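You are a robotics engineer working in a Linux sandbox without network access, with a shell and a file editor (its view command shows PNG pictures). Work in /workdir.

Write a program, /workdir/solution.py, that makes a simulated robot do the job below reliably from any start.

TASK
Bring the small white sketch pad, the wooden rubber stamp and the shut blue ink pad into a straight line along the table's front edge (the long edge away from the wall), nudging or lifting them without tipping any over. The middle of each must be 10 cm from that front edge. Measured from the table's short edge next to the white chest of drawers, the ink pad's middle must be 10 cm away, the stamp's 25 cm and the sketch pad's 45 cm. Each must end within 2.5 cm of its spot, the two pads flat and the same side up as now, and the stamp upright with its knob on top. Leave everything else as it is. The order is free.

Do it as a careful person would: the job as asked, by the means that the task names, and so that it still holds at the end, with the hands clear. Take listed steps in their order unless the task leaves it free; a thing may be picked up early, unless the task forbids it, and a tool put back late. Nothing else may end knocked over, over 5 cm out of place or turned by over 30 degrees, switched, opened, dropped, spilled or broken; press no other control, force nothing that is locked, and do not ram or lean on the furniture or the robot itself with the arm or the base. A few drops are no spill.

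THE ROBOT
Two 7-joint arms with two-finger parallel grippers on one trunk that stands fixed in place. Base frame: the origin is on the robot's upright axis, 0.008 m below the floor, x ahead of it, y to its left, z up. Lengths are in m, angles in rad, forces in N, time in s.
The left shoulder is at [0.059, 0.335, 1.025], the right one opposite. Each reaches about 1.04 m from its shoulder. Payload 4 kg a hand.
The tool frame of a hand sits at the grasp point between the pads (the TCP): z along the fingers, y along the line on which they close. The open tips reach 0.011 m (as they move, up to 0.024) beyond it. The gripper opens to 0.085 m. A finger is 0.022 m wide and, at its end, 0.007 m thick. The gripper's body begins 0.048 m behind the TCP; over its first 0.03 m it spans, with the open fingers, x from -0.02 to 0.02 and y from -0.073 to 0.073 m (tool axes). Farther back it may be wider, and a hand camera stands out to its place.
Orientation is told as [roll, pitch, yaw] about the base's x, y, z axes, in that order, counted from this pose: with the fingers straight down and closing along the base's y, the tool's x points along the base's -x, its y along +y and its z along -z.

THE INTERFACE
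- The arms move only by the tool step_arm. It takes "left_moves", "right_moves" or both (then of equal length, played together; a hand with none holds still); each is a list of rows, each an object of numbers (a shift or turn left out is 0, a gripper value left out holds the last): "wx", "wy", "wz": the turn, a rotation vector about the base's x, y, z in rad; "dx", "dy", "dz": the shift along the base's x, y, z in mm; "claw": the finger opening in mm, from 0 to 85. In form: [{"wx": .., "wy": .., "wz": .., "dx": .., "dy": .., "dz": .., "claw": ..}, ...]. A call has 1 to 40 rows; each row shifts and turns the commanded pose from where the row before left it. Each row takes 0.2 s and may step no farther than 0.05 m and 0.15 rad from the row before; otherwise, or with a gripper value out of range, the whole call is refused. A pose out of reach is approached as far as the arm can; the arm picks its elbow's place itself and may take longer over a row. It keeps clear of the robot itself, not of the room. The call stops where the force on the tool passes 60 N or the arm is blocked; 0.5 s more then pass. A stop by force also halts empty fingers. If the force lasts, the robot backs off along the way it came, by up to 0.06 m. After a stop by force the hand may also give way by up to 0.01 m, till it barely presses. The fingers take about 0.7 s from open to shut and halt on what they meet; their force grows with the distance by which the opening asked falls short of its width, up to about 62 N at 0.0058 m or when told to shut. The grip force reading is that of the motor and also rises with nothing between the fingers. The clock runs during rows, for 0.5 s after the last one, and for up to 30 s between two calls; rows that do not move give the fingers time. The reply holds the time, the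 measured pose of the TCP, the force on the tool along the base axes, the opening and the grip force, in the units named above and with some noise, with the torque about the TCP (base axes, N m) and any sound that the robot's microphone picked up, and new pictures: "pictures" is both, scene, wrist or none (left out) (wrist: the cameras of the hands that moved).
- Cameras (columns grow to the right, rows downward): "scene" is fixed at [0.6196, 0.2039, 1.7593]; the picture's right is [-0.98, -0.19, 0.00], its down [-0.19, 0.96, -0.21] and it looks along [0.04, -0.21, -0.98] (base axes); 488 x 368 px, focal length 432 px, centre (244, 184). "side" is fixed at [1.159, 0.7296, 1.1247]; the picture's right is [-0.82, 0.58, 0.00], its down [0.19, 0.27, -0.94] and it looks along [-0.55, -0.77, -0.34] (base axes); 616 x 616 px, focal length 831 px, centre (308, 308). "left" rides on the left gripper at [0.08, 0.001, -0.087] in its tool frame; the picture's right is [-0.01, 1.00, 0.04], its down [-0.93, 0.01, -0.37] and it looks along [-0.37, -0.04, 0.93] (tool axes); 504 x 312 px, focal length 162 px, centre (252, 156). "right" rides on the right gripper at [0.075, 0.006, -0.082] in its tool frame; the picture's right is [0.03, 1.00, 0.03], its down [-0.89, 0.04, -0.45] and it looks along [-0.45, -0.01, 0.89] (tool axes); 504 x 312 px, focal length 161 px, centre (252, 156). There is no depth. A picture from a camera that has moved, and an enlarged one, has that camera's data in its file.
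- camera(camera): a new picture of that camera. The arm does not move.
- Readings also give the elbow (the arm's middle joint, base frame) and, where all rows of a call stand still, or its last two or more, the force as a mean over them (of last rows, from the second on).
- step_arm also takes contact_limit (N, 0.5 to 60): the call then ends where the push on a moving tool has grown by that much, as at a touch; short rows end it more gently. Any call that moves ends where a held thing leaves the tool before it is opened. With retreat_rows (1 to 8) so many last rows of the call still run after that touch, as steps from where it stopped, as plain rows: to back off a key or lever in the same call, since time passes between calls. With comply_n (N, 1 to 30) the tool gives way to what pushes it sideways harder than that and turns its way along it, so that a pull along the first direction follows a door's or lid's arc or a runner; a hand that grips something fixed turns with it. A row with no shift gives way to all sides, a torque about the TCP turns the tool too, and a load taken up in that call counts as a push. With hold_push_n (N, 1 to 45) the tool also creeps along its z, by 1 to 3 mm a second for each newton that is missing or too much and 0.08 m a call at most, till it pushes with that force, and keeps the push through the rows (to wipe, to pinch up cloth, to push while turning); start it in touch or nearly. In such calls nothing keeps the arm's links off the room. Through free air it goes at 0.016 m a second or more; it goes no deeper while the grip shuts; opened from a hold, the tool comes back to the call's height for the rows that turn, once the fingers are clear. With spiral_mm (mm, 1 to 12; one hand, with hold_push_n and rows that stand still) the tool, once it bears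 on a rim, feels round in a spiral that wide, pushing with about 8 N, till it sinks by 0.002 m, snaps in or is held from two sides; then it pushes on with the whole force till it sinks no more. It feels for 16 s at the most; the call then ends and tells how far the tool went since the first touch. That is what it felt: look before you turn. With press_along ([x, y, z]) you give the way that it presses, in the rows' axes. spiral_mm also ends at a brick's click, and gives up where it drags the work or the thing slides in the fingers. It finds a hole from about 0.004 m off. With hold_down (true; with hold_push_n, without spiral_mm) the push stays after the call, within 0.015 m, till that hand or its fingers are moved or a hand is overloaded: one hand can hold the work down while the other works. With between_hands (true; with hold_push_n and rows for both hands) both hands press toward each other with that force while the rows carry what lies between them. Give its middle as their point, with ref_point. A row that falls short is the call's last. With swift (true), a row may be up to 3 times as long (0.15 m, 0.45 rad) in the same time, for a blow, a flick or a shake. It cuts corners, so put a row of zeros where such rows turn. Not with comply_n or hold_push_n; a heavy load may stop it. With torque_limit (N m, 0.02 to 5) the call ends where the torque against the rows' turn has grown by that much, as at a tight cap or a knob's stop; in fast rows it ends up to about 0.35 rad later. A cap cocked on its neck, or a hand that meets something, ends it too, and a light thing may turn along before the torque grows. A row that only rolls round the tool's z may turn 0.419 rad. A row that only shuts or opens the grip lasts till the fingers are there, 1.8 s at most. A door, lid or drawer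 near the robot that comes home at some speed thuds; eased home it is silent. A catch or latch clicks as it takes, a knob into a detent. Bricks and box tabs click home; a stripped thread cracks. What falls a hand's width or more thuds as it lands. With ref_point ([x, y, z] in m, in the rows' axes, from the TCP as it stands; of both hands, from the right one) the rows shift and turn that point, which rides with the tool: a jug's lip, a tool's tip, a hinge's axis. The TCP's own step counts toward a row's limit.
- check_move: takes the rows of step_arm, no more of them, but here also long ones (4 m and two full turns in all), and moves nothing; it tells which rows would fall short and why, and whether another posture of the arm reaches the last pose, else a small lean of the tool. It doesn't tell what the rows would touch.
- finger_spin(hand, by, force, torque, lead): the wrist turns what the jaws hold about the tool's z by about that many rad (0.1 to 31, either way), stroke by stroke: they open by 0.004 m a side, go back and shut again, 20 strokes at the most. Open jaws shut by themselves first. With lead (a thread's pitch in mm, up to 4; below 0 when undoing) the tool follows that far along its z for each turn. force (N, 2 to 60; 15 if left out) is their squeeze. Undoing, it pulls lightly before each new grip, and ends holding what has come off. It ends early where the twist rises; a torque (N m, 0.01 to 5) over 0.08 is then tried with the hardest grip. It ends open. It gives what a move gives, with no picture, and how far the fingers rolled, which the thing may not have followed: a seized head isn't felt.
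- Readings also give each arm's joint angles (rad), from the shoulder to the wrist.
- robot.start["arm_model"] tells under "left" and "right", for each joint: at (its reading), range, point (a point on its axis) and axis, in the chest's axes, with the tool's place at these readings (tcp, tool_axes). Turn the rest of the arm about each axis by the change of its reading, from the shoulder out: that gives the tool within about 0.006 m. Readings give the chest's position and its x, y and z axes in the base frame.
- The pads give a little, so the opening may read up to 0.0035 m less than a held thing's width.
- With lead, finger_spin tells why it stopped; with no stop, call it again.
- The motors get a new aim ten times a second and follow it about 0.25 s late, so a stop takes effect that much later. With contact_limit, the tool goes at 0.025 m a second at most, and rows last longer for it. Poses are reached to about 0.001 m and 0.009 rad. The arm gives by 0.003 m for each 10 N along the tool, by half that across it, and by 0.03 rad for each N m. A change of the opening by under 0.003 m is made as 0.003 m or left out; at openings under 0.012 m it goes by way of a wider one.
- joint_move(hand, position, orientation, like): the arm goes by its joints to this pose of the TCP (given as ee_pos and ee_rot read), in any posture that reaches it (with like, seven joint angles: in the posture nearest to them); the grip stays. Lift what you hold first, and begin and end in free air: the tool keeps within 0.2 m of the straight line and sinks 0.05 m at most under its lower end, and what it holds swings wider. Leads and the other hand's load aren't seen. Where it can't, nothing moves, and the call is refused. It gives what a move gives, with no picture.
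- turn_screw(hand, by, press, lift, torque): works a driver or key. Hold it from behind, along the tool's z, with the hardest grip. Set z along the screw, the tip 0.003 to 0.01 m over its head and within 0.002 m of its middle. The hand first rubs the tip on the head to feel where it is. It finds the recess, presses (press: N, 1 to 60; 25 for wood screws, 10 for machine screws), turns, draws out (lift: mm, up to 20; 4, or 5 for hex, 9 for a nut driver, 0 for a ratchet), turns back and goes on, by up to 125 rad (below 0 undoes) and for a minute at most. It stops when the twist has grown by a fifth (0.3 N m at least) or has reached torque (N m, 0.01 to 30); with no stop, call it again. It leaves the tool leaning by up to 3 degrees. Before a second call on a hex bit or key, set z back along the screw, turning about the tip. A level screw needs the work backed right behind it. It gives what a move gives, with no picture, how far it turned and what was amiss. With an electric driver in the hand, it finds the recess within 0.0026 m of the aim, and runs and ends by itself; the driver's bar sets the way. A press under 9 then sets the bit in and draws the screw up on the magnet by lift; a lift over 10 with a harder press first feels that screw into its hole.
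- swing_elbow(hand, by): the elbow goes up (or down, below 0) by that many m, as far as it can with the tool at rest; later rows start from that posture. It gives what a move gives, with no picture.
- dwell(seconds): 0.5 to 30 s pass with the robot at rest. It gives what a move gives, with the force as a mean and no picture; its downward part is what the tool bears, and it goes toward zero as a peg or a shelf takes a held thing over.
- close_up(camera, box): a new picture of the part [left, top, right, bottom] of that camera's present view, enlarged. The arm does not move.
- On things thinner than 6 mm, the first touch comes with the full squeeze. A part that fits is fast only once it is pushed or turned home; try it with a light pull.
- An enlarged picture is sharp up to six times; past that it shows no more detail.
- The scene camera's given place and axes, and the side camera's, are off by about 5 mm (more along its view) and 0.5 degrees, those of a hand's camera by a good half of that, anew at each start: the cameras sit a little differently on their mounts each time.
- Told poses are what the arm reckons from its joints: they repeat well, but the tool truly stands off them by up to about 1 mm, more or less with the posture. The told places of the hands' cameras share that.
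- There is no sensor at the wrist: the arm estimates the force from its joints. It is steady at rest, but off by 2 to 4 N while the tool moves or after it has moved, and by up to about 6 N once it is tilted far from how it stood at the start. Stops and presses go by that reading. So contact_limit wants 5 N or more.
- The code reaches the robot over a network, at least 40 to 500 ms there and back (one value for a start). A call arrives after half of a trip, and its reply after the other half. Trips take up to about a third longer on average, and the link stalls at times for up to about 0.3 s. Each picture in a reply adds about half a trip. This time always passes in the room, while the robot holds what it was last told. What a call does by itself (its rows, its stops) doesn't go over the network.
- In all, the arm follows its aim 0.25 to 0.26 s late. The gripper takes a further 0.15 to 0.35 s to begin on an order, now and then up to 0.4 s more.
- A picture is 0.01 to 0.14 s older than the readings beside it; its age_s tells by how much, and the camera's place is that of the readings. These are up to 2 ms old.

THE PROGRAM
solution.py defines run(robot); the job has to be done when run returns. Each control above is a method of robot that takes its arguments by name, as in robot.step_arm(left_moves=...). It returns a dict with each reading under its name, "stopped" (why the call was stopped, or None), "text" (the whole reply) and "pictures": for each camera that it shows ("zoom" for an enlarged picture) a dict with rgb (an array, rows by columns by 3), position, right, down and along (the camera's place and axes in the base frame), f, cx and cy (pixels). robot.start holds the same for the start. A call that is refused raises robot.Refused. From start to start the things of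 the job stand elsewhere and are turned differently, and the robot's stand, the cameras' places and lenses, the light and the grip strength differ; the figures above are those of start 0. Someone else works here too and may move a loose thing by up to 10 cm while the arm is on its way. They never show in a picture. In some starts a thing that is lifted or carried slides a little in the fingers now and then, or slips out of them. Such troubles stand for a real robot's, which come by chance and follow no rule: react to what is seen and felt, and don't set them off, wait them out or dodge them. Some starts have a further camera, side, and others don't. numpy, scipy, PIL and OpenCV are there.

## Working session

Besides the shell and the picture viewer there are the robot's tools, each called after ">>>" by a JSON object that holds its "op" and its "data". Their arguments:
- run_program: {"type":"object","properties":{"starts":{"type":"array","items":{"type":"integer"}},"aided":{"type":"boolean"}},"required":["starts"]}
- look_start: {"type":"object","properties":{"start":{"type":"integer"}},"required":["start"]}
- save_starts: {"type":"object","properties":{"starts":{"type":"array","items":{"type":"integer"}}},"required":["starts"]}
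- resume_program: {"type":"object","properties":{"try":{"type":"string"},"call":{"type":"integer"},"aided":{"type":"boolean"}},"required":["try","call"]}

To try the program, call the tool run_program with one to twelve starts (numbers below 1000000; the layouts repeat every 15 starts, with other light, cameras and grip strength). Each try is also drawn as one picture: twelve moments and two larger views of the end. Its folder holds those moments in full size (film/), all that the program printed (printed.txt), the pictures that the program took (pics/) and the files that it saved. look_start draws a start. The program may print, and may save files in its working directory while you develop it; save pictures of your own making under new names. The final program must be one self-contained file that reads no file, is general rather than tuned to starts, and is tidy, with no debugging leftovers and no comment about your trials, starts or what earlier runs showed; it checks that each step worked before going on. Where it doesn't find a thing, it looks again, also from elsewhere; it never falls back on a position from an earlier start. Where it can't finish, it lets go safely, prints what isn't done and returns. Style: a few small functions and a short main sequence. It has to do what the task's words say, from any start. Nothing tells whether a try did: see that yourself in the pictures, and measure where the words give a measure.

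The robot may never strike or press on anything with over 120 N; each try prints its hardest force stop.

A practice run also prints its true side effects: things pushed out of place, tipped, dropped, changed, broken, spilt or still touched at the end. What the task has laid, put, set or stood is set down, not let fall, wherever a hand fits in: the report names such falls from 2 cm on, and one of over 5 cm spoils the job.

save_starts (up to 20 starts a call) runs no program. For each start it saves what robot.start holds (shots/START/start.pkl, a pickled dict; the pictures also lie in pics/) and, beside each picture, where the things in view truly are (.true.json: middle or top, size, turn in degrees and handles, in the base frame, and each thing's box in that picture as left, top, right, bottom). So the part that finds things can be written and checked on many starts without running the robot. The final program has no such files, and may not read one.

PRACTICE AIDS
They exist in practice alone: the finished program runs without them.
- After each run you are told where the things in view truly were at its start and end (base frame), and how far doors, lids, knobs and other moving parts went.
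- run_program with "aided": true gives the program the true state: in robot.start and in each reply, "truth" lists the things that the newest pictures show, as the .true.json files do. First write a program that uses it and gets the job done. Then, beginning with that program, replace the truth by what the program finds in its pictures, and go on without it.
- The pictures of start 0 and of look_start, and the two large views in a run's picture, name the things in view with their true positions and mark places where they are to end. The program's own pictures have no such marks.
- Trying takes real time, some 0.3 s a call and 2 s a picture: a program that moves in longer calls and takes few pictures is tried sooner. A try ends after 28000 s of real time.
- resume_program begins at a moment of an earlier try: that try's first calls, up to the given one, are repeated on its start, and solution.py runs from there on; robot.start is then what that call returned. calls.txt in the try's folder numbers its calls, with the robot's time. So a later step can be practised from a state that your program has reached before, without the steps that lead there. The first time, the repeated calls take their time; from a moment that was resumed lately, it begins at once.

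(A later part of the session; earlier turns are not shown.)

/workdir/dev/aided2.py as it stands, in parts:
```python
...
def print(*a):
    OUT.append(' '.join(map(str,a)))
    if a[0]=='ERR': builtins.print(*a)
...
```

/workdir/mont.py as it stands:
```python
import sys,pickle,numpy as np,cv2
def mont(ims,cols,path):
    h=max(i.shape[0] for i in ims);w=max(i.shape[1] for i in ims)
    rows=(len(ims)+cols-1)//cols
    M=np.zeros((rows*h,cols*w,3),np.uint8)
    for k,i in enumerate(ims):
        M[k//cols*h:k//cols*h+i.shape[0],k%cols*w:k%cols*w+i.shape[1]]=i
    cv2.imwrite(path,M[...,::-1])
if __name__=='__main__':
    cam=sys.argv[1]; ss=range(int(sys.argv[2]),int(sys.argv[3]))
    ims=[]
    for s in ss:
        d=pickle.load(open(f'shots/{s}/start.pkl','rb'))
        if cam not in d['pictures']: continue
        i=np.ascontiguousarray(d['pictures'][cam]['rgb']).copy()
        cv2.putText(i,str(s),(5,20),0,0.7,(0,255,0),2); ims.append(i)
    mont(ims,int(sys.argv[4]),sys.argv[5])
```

>>> {"op": "run_program", "data": {"starts": [1,2,3,14], "aided": true}}

```text
start 1: the program ran to its end; ended at 82 s after 42 calls; force stops 0; side effects: none; picture: runs/003_start1/film.png
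truly, at the start (base frame, m): sketch pad middle [0.806, 0.15, 0.755], turned -108.0 degrees; table front strip top [0.973, 0.392, 0.75], turned -133.0 degrees; rubber stamp middle [0.688, -0.014, 0.789], turned -163.0 degrees; ink pad middle [0.559, -0.16, 0.757], turned -103.0 degrees; ink pad lid middle [0.559, -0.16, 0.764], turned to -0.0 degrees (shut 0.0, open 178.0); ruler middle [0.825, -0.308, 0.752], turned -16.0 degrees; graphite pencil middle [0.826, -0.152, 0.754], turned -49.0 degrees
truly, at the end (base frame, m): sketch pad middle [0.755, 0.189, 0.755], turned -108.0 degrees; rubber stamp middle [0.621, 0.043, 0.789], turned -163.0 degrees; ink pad middle [0.518, -0.067, 0.757], turned -103.0 degrees; ink pad lid middle [0.518, -0.067, 0.764], turned to -0.0 degrees (shut 0.0, open 178.0); ruler middle [0.825, -0.308, 0.752], turned -16.0 degrees; graphite pencil middle [0.826, -0.152, 0.754], turned -49.0 degrees
truly, parts that move: ink pad lid turns from 0 (shut) to 178 (open) degrees: -0 at the start, -0 to -0 on the way, -0 at the end
ERR ink pad [ 0. -0.  0.]
ERR rubber stamp [0.001 0.    0.   ]
ERR sketch pad [-0.002 -0.     0.   ]

start 2: the program ran to its end; ended at 71 s after 42 calls; force stops 0; side effects: none; picture: runs/003_start2/film.png
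truly, at the start (base frame, m): sketch pad middle [0.794, 0.092, 0.776], turned -112.0 degrees; table front strip top [0.996, 0.36, 0.772], turned -137.0 degrees; rubber stamp middle [0.683, -0.1, 0.811], turned -167.0 degrees; ink pad middle [0.572, -0.176, 0.778], turned -107.0 degrees; ink pad lid middle [0.572, -0.176, 0.786], turned to -0.0 degrees (shut 0.0, open 178.0); ruler middle [0.782, -0.333, 0.773], turned -66.0 degrees; graphite pencil middle [0.806, -0.18, 0.775], turned -53.0 degrees
truly, at the end (base frame, m): sketch pad middle [0.757, 0.167, 0.776], turned -116.0 degrees; rubber stamp middle [0.611, 0.03, 0.811], turned -167.0 degrees; ink pad middle [0.503, -0.075, 0.778], turned -107.0 degrees; ink pad lid middle [0.503, -0.075, 0.786], turned to -0.0 degrees (shut 0.0, open 178.0); ruler middle [0.782, -0.333, 0.773], turned -66.0 degrees; graphite pencil middle [0.806, -0.18, 0.775], turned -53.0 degrees
truly, parts that move: ink pad lid turns from 0 (shut) to 178 (open) degrees: -0 at the start, -0 to -0 on the way, -0 at the end
ERR ink pad [ 0.003 -0.003  0.   ]
ERR rubber stamp [ 0.001 -0.     0.   ]
ERR sketch pad [0.001 0.    0.   ]

start 3: the program ran to its end; ended at 73 s after 42 calls; force stops 0; side effects: none; picture: runs/003_start3/film.png
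truly, at the start (base frame, m): sketch pad middle [0.919, 0.134, 0.757], turned -112.0 degrees; rubber stamp middle [0.761, -0.044, 0.792], turned -167.0 degrees; ink pad middle [0.626, -0.167, 0.759], turned -107.0 degrees; ink pad lid middle [0.626, -0.167, 0.768], turned to -0.0 degrees (shut 0.0, open 178.0)
truly, at the end (base frame, m): sketch pad middle [0.813, 0.126, 0.757], turned -113.0 degrees; table front strip top [1.052, 0.318, 0.753], turned -137.0 degrees; rubber stamp middle [0.666, -0.012, 0.792], turned -167.0 degrees; ink pad middle [0.558, -0.114, 0.759], turned -107.0 degrees; ink pad lid middle [0.558, -0.114, 0.768], turned to -0.0 degrees (shut 0.0, open 178.0)
truly, parts that move: ink pad lid turns from 0 (shut) to 178 (open) degrees: -0 at the start, -0 to -0 on the way, -0 at the end; notebook cover turns from 0 (shut) to 182 (open) degrees: 181.6 at the start, 181.6 to 181.6 on the way, 181.6 at the end
ERR ink pad [0.002 0.001 0.   ]
ERR rubber stamp [0.001 0.    0.   ]
ERR sketch pad [0.001 0.002 0.   ]

start 14: the program ran to its end; ended at 75 s after 42 calls; force stops 0; side effects: none; picture: runs/003_start14/film.png
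truly, at the start (base frame, m): sketch pad middle [0.948, 0.146, 0.745], turned -115.0 degrees; table front strip top [1.04, 0.286, 0.74], turned -140.0 degrees; rubber stamp middle [0.831, -0.031, 0.779], turned -170.0 degrees; ink pad middle [0.62, -0.191, 0.747], turned -110.0 degrees; ink pad lid middle [0.62, -0.191, 0.754], turned to -0.0 degrees (shut 0.0, open 178.0); ruler middle [0.778, -0.423, 0.742], turned -34.0 degrees; graphite pencil middle [0.827, -0.226, 0.744], turned -56.0 degrees
truly, at the end (base frame, m): sketch pad middle [0.81, 0.119, 0.745], turned -115.0 degrees; table front strip top [1.04, 0.286, 0.74], turned -140.0 degrees; rubber stamp middle [0.656, -0.009, 0.779], turned -172.0 degrees; ink pad middle [0.542, -0.109, 0.747], turned -110.0 degrees; ink pad lid middle [0.542, -0.109, 0.755], turned to -0.0 degrees (shut 0.0, open 178.0); ruler middle [0.778, -0.423, 0.742], turned -34.0 degrees; graphite pencil middle [0.827, -0.226, 0.744], turned -56.0 degrees
truly, parts that move: ink pad lid turns from 0 (shut) to 178 (open) degrees: -0 at the start, -0 to -0 on the way, -0 at the end; notebook cover turns from 0 (shut) to 182 (open) degrees: 181.6 at the start, 181.6 to 181.6 on the way, 181.6 at the end
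ERR ink pad [ 0.    -0.001  0.   ]
ERR rubber stamp [-0.001  0.003  0.   ]
ERR sketch pad [-0.     0.002  0.   ]
```

```bash
cd /workdir; for s in 1 2 3 14; do echo == $s; grep -E -B2 -A2 '^press' runs/003_start$s/out.txt | grep '^t=' | sed -E 's/q \[.*//' | cut -c1-120; grep -E 'short' runs/003_start$s/out.txt; done; cat > dev/moved.py <<'E'
import pickle,sys,numpy as np
for d in sys.argv[1:]:
    L=pickle.load(open(d+'/log.pkl','rb'));prev=None
    for tag,r,T in L:
        if prev:
            for n in T:
                if n in prev and 'centre' in T[n] and 'lid' not in n:
                    e=np.array(T[n]['centre'])-prev[n]['centre']
                    if np.linalg.norm(e)>0.004 and not (tag.split()[0] in('slid','set','held') and n in tag): print(d,tag,n,e.round(3),T[n]['yaw']-prev[n]['yaw'],T[n]['tilt'])
        prev=T
E
python3 dev/moved.py runs/003_*
```

```text
== 1
t=29.1 right [-0.    -0.    -0.025] -> [0.5632, -0.1591, 0.7915] F [-1.7, -1.3, 1.0] w 0.0 67.9 
t=30.5 right [-0.    -0.    -0.002] -> [0.5631, -0.159, 0.7914] F [-0.9, -0.9, 3.1] w 0.0 86.9 
t=32.7 right [-0.021  0.047  0.   ] -> [0.5431, -0.1129, 0.7917] F [-0.5, -2.2, 4.7] w 0.0 86.5 
t=34.7 right [-0.021  0.047  0.   ] -> [0.5222, -0.0656, 0.7915] F [1.4, -2.1, 1.2] w 0.0 86.1 
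t=71.7 left [-0.    -0.    -0.025] -> [0.8099, 0.1484, 0.7843] F [-0.4, 0.9, 2.7] w 0.0 67.9 
t=73.1 left [-0.    -0.    -0.002] -> [0.8102, 0.1482, 0.7843] F [-0.2, 0.8, 4.9] w 0.0 86.7 
t=74.9 left [-0.025  0.02   0.   ] -> [0.7841, 0.1678, 0.7842] F [1.4, -0.5, 3.6] w 0.0 86.6 
t=76.5 left [-0.025  0.02   0.   ] -> [0.7597, 0.1871, 0.7843] F [0.5, 0.0, 3.6] w 0.0 86.8 
== 2
t=25.1 right [-0.    -0.    -0.025] -> [0.5753, -0.1748, 0.8149] F [-1.6, -0.6, 0.3] w 0.0 71.9 
t=26.3 right [-0.    -0.    -0.002] -> [0.5756, -0.1746, 0.8148] F [-1.3, -0.3, 2.8] w 0.0 72.0 
t=28.3 right [-0.036  0.052  0.   ] -> [0.5407, -0.1243, 0.8149] F [2.2, -1.5, 2.6] w 0.0 71.6 
t=30.3 right [-0.036  0.052  0.   ] -> [0.5048, -0.0724, 0.8148] F [1.7, -1.8, 4.3] w 0.0 72.1 
t=62.6 left [-0.    -0.    -0.025] -> [0.7969, 0.091, 0.8068] F [0.8, 1.1, 0.7] w 0.0 66.9 
t=63.8 left [-0.    -0.    -0.002] -> [0.7971, 0.0909, 0.8067] F [0.3, 1.3, 3.0] w 0.0 72.0 
t=65.4 left [-0.019  0.037  0.   ] -> [0.7784, 0.1282, 0.8066] F [0.9, -1.3, 4.7] w 0.0 71.6 
t=67.0 left [-0.019  0.037  0.   ] -> [0.7592, 0.166, 0.8066] F [2.2, 0.0, 3.3] w 0.0 71.8 
== 3
t=26.6 right [-0.    -0.    -0.025] -> [0.6304, -0.1665, 0.7954] F [1.4, 0.7, 0.0] w 0.0 35.9 
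t=27.8 right [-0.    -0.    -0.002] -> [0.6299, -0.1667, 0.7952] F [0.7, 0.5, 2.7] w 0.0 35.8 
t=29.5 right [-0.035  0.026  0.   ] -> [0.595, -0.1401, 0.795] F [1.7, -1.5, 2.8] w 0.0 35.6 
t=31.1 right [-0.035  0.026  0.   ] -> [0.5599, -0.114, 0.7949] F [1.1, -0.9, 2.4] w 0.0 35.8 
t=63.2 left [-0.    -0.    -0.025] -> [0.9161, 0.1342, 0.7883] F [0.1, -0.1, 1.0] w 0.0 36.6 
t=64.4 left [-0.    -0.    -0.002] -> [0.9156, 0.1344, 0.7882] F [0.7, -1.1, 2.7] w 0.0 35.8 
t=66.2 left [-0.054 -0.005  0.   ] -> [0.8621, 0.1309, 0.7884] F [1.7, 0.2, 2.6] w 0.0 36.0 
t=68.0 left [-0.054 -0.005  0.   ] -> [0.8088, 0.1256, 0.7881] F [1.9, 1.1, 2.8] w 0.0 36.0 
== 14
t=26.6 right [-0.    -0.    -0.025] -> [0.6238, -0.1894, 0.7818] F [0.2, -1.8, 1.2] w 0.0 48.8 
t=27.8 right [-0.    -0.    -0.002] -> [0.6235, -0.1897, 0.7817] F [-0.1, -0.8, 2.6] w 0.0 48.9 
t=29.7 right [-0.039  0.041  0.   ] -> [0.5852, -0.1493, 0.7818] F [1.0, -4.5, 2.8] w 0.0 49.0 
t=31.5 right [-0.039  0.041  0.   ] -> [0.5461, -0.1071, 0.782] F [0.2, -3.0, 3.4] w 0.0 48.8 
t=64.5 left [-0.    -0.    -0.025] -> [0.9421, 0.1471, 0.7746] F [1.7, 0.9, 2.6] w 0.0 47.5 
t=65.7 left [-0.    -0.    -0.002] -> [0.9416, 0.1472, 0.7746] F [1.9, -0.2, 3.7] w 0.0 49.2 
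t=67.9 left [-0.069 -0.015  0.   ] -> [0.8738, 0.1339, 0.7744] F [3.3, 0.3, 2.8] w 0.0 47.5 
t=70.1 left [-0.069 -0.015  0.   ] -> [0.805, 0.1195, 0.7746] F [4.3, 0.6, 5.2] w 0.0 48.5 
runs/003_start14 set rubber stamp felt pen [-0.15  -0.02  -0.007] -16.0 90
runs/003_start14 hover sketch pad felt pen [0.15  0.02  0.007] 16.0 90
runs/003_start14 hover sketch pad pen cap [ 0.071 -0.079  0.   ] 21.0 90
runs/003_start14 press sketch pad pen cap [-0.071  0.079  0.   ] -21.0 90
runs/003_start14 after sketch pad felt pen [-0.15  -0.02  -0.007] -16.0 90
runs/003_start3 hover sketch pad felt pen [0.153 0.03  0.007] 17.0 90
runs/003_start3 hover sketch pad pen cap [ 0.078 -0.077  0.   ] 22.0 90
runs/003_start3 slid sketch pad pen cap [-0.078  0.077  0.   ] -22.0 90
runs/003_start3 after sketch pad felt pen [-0.153 -0.03  -0.007] -17.0 90
```

>>> {"op": "run_program", "data": {"starts": [4,5,6,7,8,9,10,11], "aided": true}}

```text
start 4: the program ran to its end; ended at 80 s after 42 calls; force stops 0; side effects: none; picture: runs/004_start4/film.png
truly, at the start (base frame, m): sketch pad middle [0.72, 0.131, 0.751], turned -108.0 degrees; rubber stamp middle [0.635, -0.039, 0.786], turned -163.0 degrees; ink pad middle [0.531, -0.156, 0.753], turned -103.0 degrees; ink pad lid middle [0.531, -0.156, 0.761], turned to -0.0 degrees (shut 0.0, open 178.0); ruler middle [0.744, -0.28, 0.748], turned -73.0 degrees; graphite pencil middle [0.795, -0.138, 0.75], turned -49.0 degrees
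truly, at the end (base frame, m): sketch pad middle [0.72, 0.131, 0.751], turned -108.0 degrees; table front strip top [0.939, 0.407, 0.747], turned -133.0 degrees; rubber stamp middle [0.586, 0.058, 0.786], turned -162.0 degrees; ink pad middle [0.485, -0.052, 0.753], turned -102.0 degrees; ink pad lid middle [0.485, -0.052, 0.761], turned to -0.0 degrees (shut 0.0, open 178.0); ruler middle [0.744, -0.28, 0.748], turned -73.0 degrees; graphite pencil middle [0.795, -0.138, 0.75], turned -49.0 degrees
truly, parts that move: ink pad lid turns from 0 (shut) to 178 (open) degrees: -0 at the start, -0 to -0 on the way, -0 at the end
ERR ink pad [ 0.001 -0.     0.   ]
ERR rubber stamp [-0.  0.  0.]
ERR sketch pad [-0.003 -0.073  0.   ]

start 5: the program ran to its end; ended at 69 s after 42 calls; force stops 0; side effects: none; picture: runs/004_start5/film.png
truly, at the start (base frame, m): sketch pad middle [0.77, 0.156, 0.766], turned -107.0 degrees; table front strip top [0.957, 0.423, 0.762], turned -132.0 degrees; rubber stamp middle [0.714, 0.012, 0.801], turned -162.0 degrees; ink pad middle [0.547, -0.156, 0.769], turned -102.0 degrees; ink pad lid middle [0.547, -0.156, 0.777], turned to -0.0 degrees (shut 0.0, open 178.0); graphite pencil middle [0.813, -0.131, 0.765], turned -48.0 degrees; ruler middle [0.822, -0.328, 0.763], turned -72.0 degrees
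truly, at the end (base frame, m): sketch pad middle [0.735, 0.208, 0.766], turned -112.0 degrees; table front strip top [0.957, 0.423, 0.762], turned -132.0 degrees; rubber stamp middle [0.602, 0.06, 0.801], turned -162.0 degrees; ink pad middle [0.504, -0.054, 0.769], turned -102.0 degrees; ink pad lid middle [0.504, -0.054, 0.777], turned to -0.0 degrees (shut 0.0, open 178.0); graphite pencil middle [0.813, -0.131, 0.765], turned -48.0 degrees
truly, parts that move: ink pad lid turns from 0 (shut) to 178 (open) degrees: -0 at the start, -0 to -0 on the way, -0 at the end
ERR ink pad [ 0.003 -0.003  0.   ]
ERR rubber stamp [ 0.001 -0.001  0.   ]
ERR sketch pad [-0.    -0.002  0.   ]

start 6: the program ran to its end; ended at 71 s after 42 calls; force stops 0; side effects: none; picture: runs/004_start6/film.png
truly, at the start (base frame, m): sketch pad middle [0.885, 0.316, 0.77], turned -103.0 degrees; table front strip top [0.96, 0.503, 0.766], turned -128.0 degrees; rubber stamp middle [0.747, 0.048, 0.806], turned -158.0 degrees; ink pad middle [0.647, -0.054, 0.772], turned -98.0 degrees; ink pad lid middle [0.647, -0.054, 0.78], turned to -0.0 degrees (shut 0.0, open 178.0); ruler middle [0.847, -0.222, 0.767], turned -23.0 degrees; graphite pencil middle [0.854, -0.061, 0.769], turned -44.0 degrees
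truly, at the end (base frame, m): sketch pad middle [0.754, 0.275, 0.77], turned -103.0 degrees; table front strip top [0.96, 0.503, 0.766], turned -128.0 degrees; rubber stamp middle [0.63, 0.116, 0.806], turned -158.0 degrees; ink pad middle [0.54, -0.003, 0.772], turned -98.0 degrees; ink pad lid middle [0.54, -0.003, 0.78], turned to -0.0 degrees (shut 0.0, open 178.0); ruler middle [0.847, -0.222, 0.767], turned -23.0 degrees; graphite pencil middle [0.854, -0.061, 0.769], turned -44.0 degrees
truly, parts that move: ink pad lid turns from 0 (shut) to 178 (open) degrees: -0 at the start, -0 to -0 on the way, -0 at the end
ERR ink pad [ 0.003 -0.001  0.   ]
ERR rubber stamp [0. 0. 0.]
ERR sketch pad [0.001 0.002 0.   ]

start 7: the program ran to its end; ended at 73 s after 42 calls; force stops 0; side effects: none; picture: runs/004_start7/film.png
truly, at the start (base frame, m): sketch pad middle [0.883, 0.184, 0.756], turned -105.0 degrees; table front strip top [0.996, 0.396, 0.751], turned -130.0 degrees; rubber stamp middle [0.786, 0.005, 0.79], turned -160.0 degrees; ink pad middle [0.7, -0.115, 0.758], turned -100.0 degrees; ink pad lid middle [0.7, -0.115, 0.765], turned to -0.0 degrees (shut 0.0, open 178.0)
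truly, at the end (base frame, m): sketch pad middle [0.802, 0.182, 0.756], turned -105.0 degrees; table front strip top [0.996, 0.396, 0.751], turned -130.0 degrees; rubber stamp middle [0.662, 0.029, 0.79], turned -160.0 degrees; ink pad middle [0.566, -0.086, 0.758], turned -100.0 degrees; ink pad lid middle [0.566, -0.086, 0.765], turned to -0.0 degrees (shut 0.0, open 178.0)
truly, parts that move: ink pad lid turns from 0 (shut) to 178 (open) degrees: -0 at the start, -0 to -0 on the way, -0 at the end
ERR ink pad [0.001 0.    0.   ]
ERR rubber stamp [0. 0. 0.]
ERR sketch pad [ 0.012 -0.     0.   ]

start 8: the program ran to its end; ended at 76 s after 42 calls; force stops 0; side effects: none; picture: runs/004_start8/film.png
truly, at the start (base frame, m): sketch pad middle [0.825, 0.05, 0.749], turned -115.0 degrees; table front strip top [1.022, 0.273, 0.745], turned -140.0 degrees; rubber stamp middle [0.719, -0.07, 0.784], turned -170.0 degrees; ink pad middle [0.6, -0.194, 0.752], turned -110.0 degrees; ink pad lid middle [0.6, -0.194, 0.76], turned to -0.0 degrees (shut 0.0, open 178.0); graphite pencil middle [0.807, -0.247, 0.748], turned -56.0 degrees; ruler middle [0.783, -0.434, 0.746], turned -23.0 degrees
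truly, at the end (base frame, m): sketch pad middle [0.781, 0.098, 0.749], turned -115.0 degrees; table front strip top [1.022, 0.273, 0.745], turned -140.0 degrees; rubber stamp middle [0.631, -0.034, 0.784], turned -170.0 degrees; ink pad middle [0.515, -0.127, 0.752], turned -110.0 degrees; ink pad lid middle [0.515, -0.127, 0.76], turned to -0.0 degrees (shut 0.0, open 178.0); graphite pencil middle [0.807, -0.247, 0.748], turned -56.0 degrees
truly, parts that move: ink pad lid turns from 0 (shut) to 178 (open) degrees: -0 at the start, -0 to -0 on the way, -0 at the end
ERR ink pad [ 0.001 -0.     0.   ]
ERR rubber stamp [ 0.002 -0.003  0.   ]
ERR sketch pad [-0.001 -0.     0.   ]

start 9: the program ran to its end; ended at 73 s after 42 calls; force stops 0; side effects: none; picture: runs/004_start9/film.png
truly, at the start (base frame, m): sketch pad middle [0.885, 0.277, 0.757], turned -103.0 degrees; table front strip top [0.965, 0.449, 0.753], turned -128.0 degrees; rubber stamp middle [0.762, 0.024, 0.792], turned -158.0 degrees; ink pad middle [0.683, -0.071, 0.759], turned -98.0 degrees; ink pad lid middle [0.683, -0.071, 0.767], turned to -0.0 degrees (shut 0.0, open 178.0)
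truly, at the end (base frame, m): sketch pad middle [0.769, 0.229, 0.757], turned -97.0 degrees; table front strip top [0.965, 0.449, 0.753], turned -128.0 degrees; rubber stamp middle [0.645, 0.071, 0.792], turned -158.0 degrees; ink pad middle [0.552, -0.048, 0.759], turned -98.0 degrees; ink pad lid middle [0.552, -0.048, 0.767], turned to -0.0 degrees (shut 0.0, open 178.0)
truly, parts that move: ink pad lid turns from 0 (shut) to 178 (open) degrees: -0 at the start, -0 to -0 on the way, -0 at the end
ERR ink pad [ 0. -0.  0.]
ERR rubber stamp [0.001 0.001 0.   ]
ERR sketch pad [0.002 0.001 0.   ]

start 10: the program ran to its end; ended at 70 s after 42 calls; force stops 0; side effects: none; picture: runs/004_start10/film.png
truly, at the start (base frame, m): sketch pad middle [0.864, 0.254, 0.743], turned -108.0 degrees; table front strip top [0.934, 0.39, 0.738], turned -133.0 degrees; rubber stamp middle [0.679, 0.006, 0.777], turned -163.0 degrees; ink pad middle [0.607, -0.096, 0.745], turned -103.0 degrees; ink pad lid middle [0.607, -0.096, 0.752], turned to -0.0 degrees (shut 0.0, open 178.0); graphite pencil middle [0.788, -0.145, 0.742], turned -49.0 degrees; ruler middle [0.793, -0.345, 0.74], turned -25.0 degrees
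truly, at the end (base frame, m): sketch pad middle [0.729, 0.195, 0.743], turned -96.0 degrees; table front strip top [0.934, 0.39, 0.738], turned -133.0 degrees; rubber stamp middle [0.59, 0.049, 0.777], turned -163.0 degrees; ink pad middle [0.488, -0.061, 0.745], turned -103.0 degrees; ink pad lid middle [0.488, -0.061, 0.752], turned to -0.0 degrees (shut 0.0, open 178.0); graphite pencil middle [0.788, -0.145, 0.742], turned -49.0 degrees; ruler middle [0.793, -0.345, 0.74], turned -25.0 degrees
truly, parts that move: ink pad lid turns from 0 (shut) to 178 (open) degrees: -0 at the start, -0 to -0 on the way, -0 at the end
ERR ink pad [-0.  0.  0.]
ERR rubber stamp [-0.001  0.001  0.   ]
ERR sketch pad [0.002 0.    0.   ]

start 11: the program ran to its end; ended at 71 s after 42 calls; force stops 0; side effects: none; picture: runs/004_start11/film.png
truly, at the start (base frame, m): sketch pad middle [0.788, 0.07, 0.773], turned -109.0 degrees; table front strip top [1.008, 0.36, 0.768], turned -134.0 degrees; rubber stamp middle [0.715, -0.045, 0.808], turned -164.0 degrees; ink pad middle [0.634, -0.158, 0.775], turned -104.0 degrees; ink pad lid middle [0.634, -0.158, 0.784], turned to -0.0 degrees (shut 0.0, open 178.0); ruler middle [0.759, -0.375, 0.77], turned -41.0 degrees; graphite pencil middle [0.845, -0.19, 0.772], turned -50.0 degrees
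truly, at the end (base frame, m): sketch pad middle [0.778, 0.151, 0.773], turned -126.0 degrees; rubber stamp middle [0.639, 0.01, 0.808], turned -164.0 degrees; ink pad middle [0.535, -0.098, 0.775], turned -104.0 degrees; ink pad lid middle [0.535, -0.098, 0.784], turned to -0.0 degrees (shut 0.0, open 178.0); ruler middle [0.759, -0.375, 0.77], turned -41.0 degrees; graphite pencil middle [0.845, -0.19, 0.772], turned -50.0 degrees
truly, parts that move: ink pad lid turns from 0 (shut) to 178 (open) degrees: -0 at the start, -0 to -0 on the way, -0 at the end
ERR ink pad [0. 0. 0.]
ERR rubber stamp [0.    0.001 0.   ]
ERR sketch pad [ 0.    -0.002  0.   ]
```

```bash
cd /workdir; for s in 4 7; do echo == $s; grep -E -B3 -A2 '^press sk' runs/004_start$s/out.txt | grep '^t=' | cut -c1-190; grep -E 'short' runs/004_start$s/out.txt; done; sed -i "s/and 'lid' not in n/and 'lid' not in n and 'pen' not in n.split()/" dev/moved.py; python3 dev/moved.py runs/004_*; python3 - <<'E'
import pickle,glob,numpy as np
from scipy.spatial.transform import Rotation as Rot
for d in sorted(glob.glob('runs/00[34]_*')):
    L=pickle.load(open(d+'/log.pkl','rb'));o=d[5:]
    for tag,r,T in L:
        if tag.startswith('press'):
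            h='left' if 'ske' in tag else 'right'
            R=Rot.from_euler('xyz',r[h+'_ee_rot']).as_matrix()@np.diag([-1,1,-1])
            tip=r[h+'_ee_pos']+R@[-0.011,0,0.024]
            o+=f" | {tag[6:9]} tip {tip[2]-T['ink pad']['foot_top_z'][0]:.4f} lean {np.arccos(-R[2,2]):.2f} F {r[h+'_force'][2]}"
        if tag.startswith('held') or tag.startswith('set'): o+=f" | w {r['right_gripper_width']} {r['right_finger_force']} z {T['rubber stamp']['foot_top_z'][0]-T['ink pad']['foot_top_z'][0]:.3f} tilt {T['rubber stamp']['tilt']}"
    print(o)
E
```

```text
== 4
t=66.5 left [ 0.001 -0.001 -0.058] -> [0.7236, 0.1288, 0.7943] F [0.9, 0.9, -0.4] w 0.0 53.7 q [ 0.3  1.  -0.   1.2  0.   0.7 -0. ] 
t=69.3 left [-0.    -0.    -0.025] -> [0.7235, 0.1287, 0.7819] F [1.4, 0.9, -0.4] w 0.0 53.5 q [ 0.3  1.  -0.   1.2  0.   0.7 -0. ] stopped in row 10 (left hand): the force on the tool chang
t=70.7 left [-0.    -0.    -0.002] -> [0.7236, 0.1286, 0.7818] F [0.7, 1.2, 2.4] w 0.0 75.9 q [ 0.3  1.  -0.   1.2  0.   0.6 -0. ] 
t=72.5 left [0.001 0.037 0.   ] -> [0.7249, 0.1651, 0.7817] F [-0.2, -2.9, 2.1] w 0.0 58.6 q [ 0.2  1.  -0.1  1.3  0.   0.6  0. ] 
t=74.2 left [0.001 0.037 0.   ] -> [0.726, 0.2027, 0.7796] F [0.6, -0.4, -0.9] w 0.0 53.9 q [ 0.1  1.  -0.1  1.3  0.   0.6  0.1] 
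== 7
t=60.8 left [-0.001 -0.    -0.06 ] -> [0.8833, 0.1842, 0.7981] F [-1.2, -0.6, -0.4] w 0.0 43.3 q [ 0.2  1.3 -0.1  0.6  0.1  0.9 -0. ] 
t=63.4 left [-0.    -0.    -0.025] -> [0.883, 0.184, 0.7866] F [0.0, 1.2, 1.4] w 0.0 45.3 q [ 0.2  1.3 -0.1  0.6  0.1  0.8 -0. ] stopped in row 10 (left hand): the force on the tool changed 
t=64.6 left [-0.    -0.    -0.002] -> [0.8832, 0.1839, 0.7866] F [0.4, 1.3, 2.9] w 0.0 44.9 q [ 0.2  1.3 -0.1  0.6  0.1  0.8 -0. ] 
t=66.2 left [-0.046 -0.001  0.   ] -> [0.8367, 0.1833, 0.7867] F [1.7, 0.6, 1.8] w 0.0 43.4 q [ 0.2  1.1 -0.1  0.9  0.1  0.6 -0.1] 
t=67.8 left [-0.046 -0.001  0.   ] -> [0.7904, 0.1825, 0.7865] F [2.3, 0.2, 3.2] w 0.0 43.1 q [ 0.2  1.  -0.1  1.2  0.1  0.5 -0.1] 
003_start1 | ink tip 0.0152 lean 0.31 F 3.1 | w 0.0307 90.3 z 0.008 tilt 0 | w 0.0307 90.0 z 0.000 tilt 0 | ske tip 0.0081 lean 0.30 F 4.9
003_start14 | ink tip 0.0155 lean 0.30 F 2.6 | w 0.03 53.8 z 0.007 tilt 4 | w 0.03 54.7 z 0.000 tilt 4 | ske tip 0.0090 lean 0.68 F 3.7
003_start2 | ink tip 0.0166 lean 0.30 F 2.8 | w 0.0312 77.7 z 0.008 tilt 0 | w 0.0312 77.2 z 0.000 tilt 0 | ske tip 0.0085 lean 0.30 F 3.0
003_start3 | ink tip 0.0160 lean 0.30 F 2.7 | w 0.0314 45.1 z 0.008 tilt 0 | w 0.0314 45.1 z 0.000 tilt 0 | ske tip 0.0092 lean 0.61 F 2.7
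004_start10 | ink tip 0.0156 lean 0.31 F 4.0 | w 0.0304 36.6 z 0.008 tilt 0 | w 0.0304 37.3 z 0.000 tilt 0 | ske tip 0.0093 lean 0.36 F 3.0
004_start11 | ink tip 0.0169 lean 0.30 F 3.2 | w 0.0311 64.7 z 0.008 tilt 0 | w 0.0311 65.0 z 0.000 tilt 0 | ske tip 0.0095 lean 0.30 F 3.0
004_start4 | ink tip 0.0154 lean 0.31 F 4.6 | w 0.0308 81.2 z 0.006 tilt 0 | w 0.0308 81.4 z 0.000 tilt 0 | ske tip 0.0086 lean 0.30 F 2.4
004_start5 | ink tip 0.0164 lean 0.30 F 4.3 | w 0.0313 19.3 z 0.007 tilt 1 | w 0.0313 19.6 z 0.000 tilt 1 | ske tip 0.0088 lean 0.31 F 1.7
004_start6 | ink tip 0.0148 lean 0.30 F 4.6 | w 0.0312 77.2 z 0.007 tilt 0 | w 0.0312 77.0 z 0.000 tilt 0 | ske tip 0.0093 lean 0.40 F 4.0
004_start7 | ink tip 0.0140 lean 0.30 F 2.0 | w 0.0308 53.5 z 0.008 tilt 0 | w 0.0308 53.7 z 0.000 tilt 0 | ske tip 0.0092 lean 0.45 F 2.9
004_start8 | ink tip 0.0165 lean 0.30 F 2.5 | w 0.0305 43.0 z 0.007 tilt 0 | w 0.0307 42.7 z -0.001 tilt 4 | ske tip 0.0086 lean 0.39 F 3.6
004_start9 | ink tip 0.0153 lean 0.30 F 4.3 | w 0.0308 84.4 z 0.007 tilt 0 | w 0.0308 84.6 z 0.000 tilt 0 | ske tip 0.0086 lean 0.42 F 4.2
```

```bash
cd /workdir; grep -E '(66.5|69.3|70.7) s' runs/004_start4/calls.txt; cat > solution.py <<'E'
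import numpy as np
def run(robot):
    def go(d,n,tag,**k):
        r=robot.step_arm(left_moves=[dict(dx=d[0]/n,dy=d[1]/n,dz=d[2]/n)]*n,pictures='wrist',**k)
        t=[(t['centre'],t['yaw']) for t in r['truth'] if t['name']=='sketch pad']
        print(tag,r['time'],r['left_ee_pos'],r['left_force'],t,(r['stopped'] or '')[:60])
    go((0,0,0),2,'rest')
    for i in range(4):
        go((0,0,-2),1,'press');go((0,0,0),2,'rest')
        go((0,20*(-1)**i,0),4,'slide')
    go((0,0,8),2,'up')
    go((0,0,0),4,'hold',hold_push_n=12,press_along=[0,0,-1])
    go((0,40,0),8,'hold slide',hold_push_n=12,press_along=[0,0,-1])
    go((0,0,0),2,'rest')
E
```

```text
35 66.5 s step_arm
36 69.3 s step_arm
37 70.7 s step_arm
```

>>> {"op": "resume_program", "data": {"try": "runs/004_start4", "call": 36, "aided": true}}

```text
start 4: the program ran to its end; ended at 95 s after 17 calls; force stops 0; side effects: sketch pad is still touched; picture: runs/005_start4/film.png
truly, at the start (base frame, m): sketch pad middle [0.72, 0.131, 0.751], turned -108.0 degrees; rubber stamp middle [0.635, -0.039, 0.786], turned -163.0 degrees; ink pad middle [0.531, -0.156, 0.753], turned -103.0 degrees; ink pad lid middle [0.531, -0.156, 0.761], turned to -0.0 degrees (shut 0.0, open 178.0); ruler middle [0.744, -0.28, 0.748], turned -73.0 degrees; graphite pencil middle [0.795, -0.138, 0.75], turned -49.0 degrees
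truly, at the end (base frame, m): sketch pad middle [0.72, 0.131, 0.751], turned -108.0 degrees; rubber stamp middle [0.586, 0.058, 0.786], turned -162.0 degrees; ink pad middle [0.485, -0.052, 0.753], turned -102.0 degrees; felt pen middle [0.992, 0.115, 0.753], turned -118.0 degrees; ink pad lid middle [0.485, -0.052, 0.761], turned to -0.0 degrees (shut 0.0, open 178.0); graphite pencil middle [0.795, -0.138, 0.75], turned -49.0 degrees; dark green felt pen middle [1.066, 0.021, 0.753], turned -96.0 degrees; ruler middle [0.744, -0.28, 0.748], turned -73.0 degrees; eraser middle [0.945, -0.168, 0.753], turned -108.0 degrees
truly, parts that move: ink pad lid turns from 0 (shut) to 178 (open) degrees: -0 at the start, -0 to -0 on the way, -0 at the end
rest 70.5 [0.7235, 0.1288, 0.782] [1.5, 0.9, -0.4] [([0.72, 0.131, 0.751], -108.0)] 
press 71.7 [0.7236, 0.1287, 0.7819] [0.5, 1.4, 2.5] [([0.72, 0.131, 0.751], -108.0)] 
rest 73.0 [0.7236, 0.1287, 0.7819] [0.5, 1.4, 2.5] [([0.72, 0.131, 0.751], -108.0)] 
slide 74.8 [0.7243, 0.1481, 0.7818] [1.7, -1.9, 1.8] [([0.72, 0.131, 0.751], -108.0)] 
press 76.0 [0.7242, 0.1482, 0.7818] [1.3, -2.0, 4.2] [([0.72, 0.131, 0.751], -108.0)] 
rest 77.3 [0.7242, 0.1482, 0.7818] [1.2, -2.0, 4.3] [([0.72, 0.131, 0.751], -108.0)] 
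slide 79.0 [0.7249, 0.1345, 0.7817] [0.7, 5.6, 4.8] [([0.72, 0.131, 0.751], -108.0)] 
press 80.2 [0.725, 0.1344, 0.7817] [-0.7, 5.5, 7.4] [([0.72, 0.131, 0.751], -108.0)] 
rest 81.5 [0.725, 0.1344, 0.7817] [-0.8, 5.5, 7.5] [([0.72, 0.131, 0.751], -108.0)] 
slide 83.2 [0.7253, 0.1449, 0.7817] [1.5, -5.4, 5.7] [([0.72, 0.131, 0.751], -108.0)] 
press 84.4 [0.7253, 0.1449, 0.7817] [0.2, -5.4, 8.3] [([0.72, 0.131, 0.751], -108.0)] 
rest 85.8 [0.7253, 0.1449, 0.7817] [0.2, -5.3, 8.3] [([0.72, 0.131, 0.751], -108.0)] 
slide 87.5 [0.7265, 0.1373, 0.7816] [0.8, 7.7, 9.8] [([0.72, 0.131, 0.751], -108.0)] 
up 88.8 [0.7237, 0.1301, 0.7816] [1.6, 2.3, 0.3] [([0.72, 0.131, 0.751], -108.0)] 
hold 90.5 [0.7236, 0.1292, 0.7816] [-4.3, 4.0, 12.3] [([0.72, 0.131, 0.751], -108.0)] 
hold slide 93.1 [0.7261, 0.1582, 0.7818] [-0.7, -9.8, 12.2] [([0.72, 0.131, 0.751], -108.0)] 
rest 94.5 [0.7261, 0.1586, 0.7817] [-0.5, -9.6, 11.8] [([0.72, 0.131, 0.751], -108.0)]
```

```bash
cd /workdir; cat > dev/per.py <<'E'
import cv2
import numpy as np
from scipy.optimize import least_squares

UP = np.array([0.0, 0.0, 1.0])

def level(angle):
    return np.array([np.cos(angle), np.sin(angle)])

def rays(view, cols, rows):
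    """Level run of each pixel's ray for each metre that it sinks."""
    ray = (view["along"] + np.outer(cols + 0.5 - view["cx"], view["right"]) / view["f"]
           + np.outer(rows + 0.5 - view["cy"], view["down"]) / view["f"])
    return ray[:, :2] / np.maximum(-ray[:, 2:], 1e-3)

def wood_borders(view):
    rgb = cv2.GaussianBlur(view["rgb"].astype(np.float32), (0, 0), 1.0)
    warmth = (rgb[..., 0] - rgb[..., 2]) / (rgb[..., 0] + rgb[..., 2] + 10)
    gx, gy = (cv2.Sobel(warmth * 1000, cv2.CV_32F, *d) / 8 for d in ((1, 0), (0, 1)))
    rows, cols = np.nonzero(cv2.Canny(gx.astype(np.int16), gy.astype(np.int16), 25, 50, L2gradient=True))
    angle = np.arctan2(gy[rows, cols], gx[rows, cols])
    dc, dr = level(angle)
    from scipy.ndimage import map_coordinates
    blue = lambda k: map_coordinates(rgb[..., 2], [rows + k * dr, cols + k * dc], order=1)
    run = rays(view, cols, rows)
    along = rays(view, cols - dr, rows + dc) - run
    inward = np.c_[-along[:, 1], along[:, 0]] / np.linalg.norm(along, axis=1, keepdims=True)
    keep = (blue(-3) > blue(3) + 15) & (np.linalg.norm(run, axis=1) < 1.5)
    return np.c_[np.tile(view["position"], (len(run), 1)), run, inward][keep]

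def find_table(views, height=None):
    b = np.vstack([wood_borders(v) for v in views])
    def offsets(yaw, z):
        at = b[:, :2] + b[:, 3:5] * (b[:, 2:3] - z)
        return [at[b[:, 5:] @ n > 0.95] @ n for n in (level(yaw), level(yaw - np.pi / 2))]
    def vote(yaw, z):
        bins = np.arange(-0.5, 1.0, 0.005)
        counts = [np.convolve(np.histogram(o, len(bins), (-0.5025, 0.9975))[0], [1, 2, 2, 2, 1], "same") for o in offsets(yaw, z)]
        return counts[0].max() * counts[1].max(), yaw, z, bins[counts[0].argmax()], bins[counts[1].argmax()]
    heights = np.arange(0.62, 0.9, 0.01) if height is None else [height]
    votes, *guess = max(vote(yaw, z) for yaw in np.radians(np.arange(5, 86, 1.5)) for z in heights)
    sides = [b[b[:, 5:] @ level(guess[0] - k * np.pi / 2) > 0.95] for k in (0, 1)]
    def misfit(x):
        z = x[1] if height is None else height
        return np.concatenate([(s[:, :2] + s[:, 3:5] * (s[:, 2:3] - z)) @ level(x[0] - k * np.pi / 2) - x[2 + k] for k, s in enumerate(sides)])
    r = least_squares(misfit, guess, loss="arctan", f_scale=0.008)
    yaw, z, a, c = r.x
    inl=np.abs(r.fun)<0.008
    return a * level(yaw) + c * level(yaw - np.pi / 2), yaw, z, (inl[:len(sides[0])].sum(), inl[len(sides[0]):].sum())
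E
cat > dev/data.py <<'E'
import pickle,glob,json,numpy as np
def runs(pat='runs/00[34]_*'):
    for d in sorted(glob.glob(pat)): yield d,int(d.split('start')[1]),pickle.load(open(d+'/log.pkl','rb'))
import os
if os.path.exists('dev/strips.json'): STRIP={int(k):v for k,v in json.load(open('dev/strips.json')).items()}
else: STRIP={}
if len(STRIP)<15:
    for f in glob.glob('shots/*/pics/*.true.json'):
        for t in json.load(open(f))['things']:
            if t['name']=='table front strip': STRIP[int(f.split('/')[1])%15]=t
    json.dump(STRIP,open('dev/strips.json','w'))
def frame(s):
    t=STRIP[s%15]; a=np.radians(t['yaw']+180); u=np.array([np.cos(a),np.sin(a)]); v=np.array([u[1],-u[0]])
    return np.array(t['top'][:2])-u*t['size'][0]/2*(1+0.0355)-v*t['size'][1]/2,a,t['top'][2],np.array([u,v])
def shot(s):
    T={}
    for f in glob.glob(f'shots/{s}/pics/*.true.json'):
        for t in json.load(open(f))['things']: T[t['name']]=t
    return pickle.load(open(f'shots/{s}/start.pkl','rb')),T
E
cat > dev/t1.py <<'E'
import sys,time; sys.path.insert(0,'dev')
from per import *; from data import *
def err(s,r):
    c,a,z,M=frame(s); return f"{(M@(r[0]-c)*1000).round(0)} yaw {np.degrees(r[1]-a):.1f} z {(r[2]-z)*1000:.0f} {r[3][0]},{r[3][1]}"
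for d,s,L in runs():
    P=L[0][1]['pictures']; t=time.time()
    a=find_table([P[k] for k in('scene','left','right')]);t=time.time()-t
    V=[v for tag,r,T in L if tag=='survey' for v in r['pictures'].values()]
    print(s,err(s,a),'|',err(s,find_table(V)),'|',err(s,find_table(V,frame(s)[2])),round(t,1))
E
python3 dev/t1.py
```

```text
1 [-0. -6.] yaw -1.9 z -13 456,703 | [-3. -6.] yaw -0.1 z -7 613,856 | [ 0. -3.] yaw -0.1 z 10572 469,856 0.3
14 [  1. -14.] yaw -0.6 z -14 525,882 | [-4. -7.] yaw -0.4 z -8 552,950 | [-1. -4.] yaw -0.3 z -5457 552,950 0.3
2 [-8.  2.] yaw 0.9 z 1 641,679 | [1. 5.] yaw 0.5 z 6 568,790 | [-0.  3.] yaw 0.5 z -56313 489,798 0.3
3 [ -7. -10.] yaw -0.1 z -14 660,902 | [ 1. -2.] yaw -0.4 z 4 518,825 | [-0. -4.] yaw -0.4 z 14814 593,825 0.3
10 [  6. -11.] yaw -1.0 z -12 382,804 | [-11.   1.] yaw 0.2 z -1 431,850 | [-10.   2.] yaw 0.2 z 3473 428,850 0.3
11 [ -4. -13.] yaw -0.3 z -9 674,721 | [ 2. -3.] yaw -0.4 z 5 849,722 | [-1. -4.] yaw -0.4 z 3526 849,722 0.3
4 [-6.  3.] yaw 0.3 z -4 579,1056 | [-2.  8.] yaw 0.8 z -0 659,730 | [-2.  8.] yaw 0.8 z 0 659,729 0.3
5 [ -1. -10.] yaw -0.9 z -8 501,770 | [-3. -6.] yaw -0.2 z -4 646,822 | [-1. -4.] yaw -0.2 z 148 646,821 0.3
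6 [  4. -23.] yaw -2.3 z -8 426,659 | [-2. -4.] yaw -0.5 z 6 378,890 | [-4. -7.] yaw -0.5 z 8700 378,890 0.3
7 [-5. -8.] yaw 0.2 z -15 392,1056 | [-5. -2.] yaw 0.1 z -2 605,894 | [-3. -1.] yaw 0.1 z -8607 605,894 0.2
8 [ -3. -11.] yaw -0.1 z -9 529,945 | [-4. -8.] yaw -0.2 z -7 739,804 | [ 1. -6.] yaw -0.3 z 8683 739,804 0.2
9 [-4. -7.] yaw -0.1 z -15 262,919 | [-3. -4.] yaw 0.2 z 3 663,1033 | [-4. -5.] yaw 0.2 z -4963 663,1033 0.2
```

```bash
cd /workdir; ls runs/004_start4/film | tr '\n' ' '; python3 - <<'E'
import cv2,glob,numpy as np
from mont import mont
ims=[]
for d in sorted(glob.glob('runs/00[34]_*'),key=lambda d:int(d.split('start')[1])):
    i=cv2.imread(d+'/film.png')[600:,:640,::-1]
    m=(i[...,1]>150)&(i[...,0]<90)&(i[...,2]<110)
    r,c=np.nonzero(m)
    o=np.clip(i[...,1].astype(int)-i[...,0],0,255).astype(np.uint8)
    rows=np.nonzero(np.convolve(m.sum(1)>12,np.ones(7),'same'))[0]
    o=np.dstack([255-o[rows][:,max(c.min()-30,0):c.max()+3]]*3).copy()
    o=cv2.resize(o,None,fx=1.4,fy=1.4,interpolation=cv2.INTER_CUBIC)
    cv2.putText(o,d.split('start')[1],(0,15),0,0.6,(255,0,0),2);ims.append(o)
mont(ims,2,'m1.png')
E
```

```text
00_0s.png 01_5s.png 02_15s.png 03_22s.png 04_34s.png 05_39s.png 06_50s.png 07_56s.png 08_67s.png 09_72s.png 10_80s.png 11_80s.png 
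```

View /workdir/m1.png

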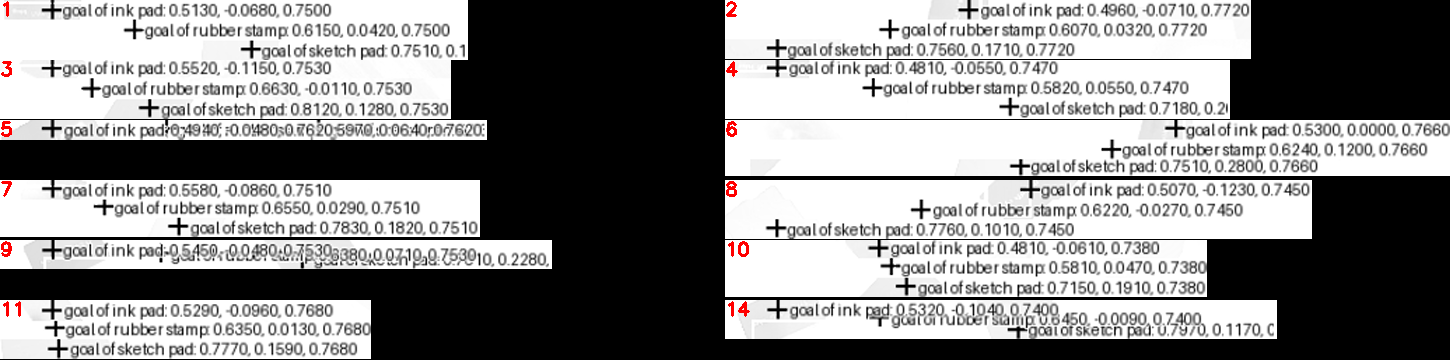

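```bash
cd /workdir; cat >> dev/data.py <<'E'
GOAL={0:[(0.571,-0.099),(0.675,0.013),(0.813,0.162)],1:[(0.513,-0.068),(0.615,0.042),(0.751,0.188)],2:[(0.496,-0.071),(0.607,0.032),(0.756,0.171)],
3:[(0.552,-0.115),(0.663,-0.011),(0.812,0.128)],4:[(0.481,-0.055),(0.582,0.055),(0.718,0.202)],5:[(0.494,-0.048),(0.597,0.064),(0.735,0.213)],
6:[(0.530,0.0),(0.624,0.120),(0.751,0.280)],7:[(0.558,-0.086),(0.655,0.029),(0.783,0.182)],8:[(0.507,-0.123),(0.622,-0.027),(0.776,0.101)],
9:[(0.545,-0.048),(0.638,0.071),(0.761,0.228)],10:[(0.481,-0.061),(0.581,0.047),(0.715,0.191)],11:[(0.529,-0.096),(0.635,0.013),(0.777,0.159)],
14:[(0.532,-0.104),(0.645,-0.009),(0.797,0.117)]}
_frame=frame
def frame(s):
    if s%15 not in GOAL: return _frame(s)
    g=np.array(GOAL[s%15]);d=g[2]-g[0];k=np.linalg.norm(d)/0.35;u=d/np.linalg.norm(d);v=np.array([u[1],-u[0]])
    return g[0]-0.1*k*(u+v),np.arctan2(u[1],u[0]),STRIP[s%15]['top'][2],np.array([u,v])
E
python3 dev/t1.py | cut -d'|' -f1,2; python3 - <<'E'
import sys; sys.path.insert(0,'dev')
from data import *; from mont import mont; import cv2
ims=[]
for d,s,L in runs():
    for tag,r,T in L:
        if tag in('zoom rubber stamp','press ink pad','press sketch pad'):
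            v=list(r['pictures'].values())[0];n=tag.split(' ',1)[1]
            p=np.array(T[n]['centre'])-v['position'];c=[v['cx']+v['f']*(p@v['right'])/(p@v['along']),v['cy']+v['f']*(p@v['down'])/(p@v['along'])]
            w=130 if 'zoom' in tag else 220
            ims.append(cv2.resize(cv2.getRectSubPix(v['rgb'],(w,w),tuple(c)),(160,160)))
mont(ims,9,'m1.png')
E
```

```text
1 [ 4. -4.] yaw -2.0 z -13 456,703 | [ 2. -3.] yaw -0.2 z -7 613,856 
14 [ 5. -5.] yaw -0.4 z -14 525,882 | [-0.  1.] yaw -0.2 z -8 552,950 
2 [-4.  7.] yaw 0.9 z 1 641,679 | [ 5. 11.] yaw 0.6 z 6 568,790 
3 [-2. -6.] yaw -0.2 z -14 660,902 | [6. 2.] yaw -0.5 z 4 518,825 
10 [10. -8.] yaw -1.1 z -12 382,804 | [-7.  5.] yaw 0.1 z -1 431,850 
11 [-0. -5.] yaw -0.1 z -9 674,721 | [6. 5.] yaw -0.2 z 5 849,722 
4 [-1.  2.] yaw -0.1 z -4 579,1056 | [3. 7.] yaw 0.5 z -0 659,730 
5 [ 2. -0.] yaw -0.1 z -8 501,770 | [-0.  4.] yaw 0.5 z -4 646,822 
6 [  8. -14.] yaw -2.0 z -8 426,659 | [2. 6.] yaw -0.2 z 6 378,890 
7 [ 1. -2.] yaw 0.2 z -15 392,1056 | [1. 4.] yaw 0.2 z -2 605,894 
8 [-0. -3.] yaw 0.2 z -9 529,945 | [-1. -0.] yaw -0.0 z -7 739,804 
9 [ 1. -2.] yaw -0.1 z -15 262,919 | [2. 2.] yaw 0.2 z 3 663,1033 
```

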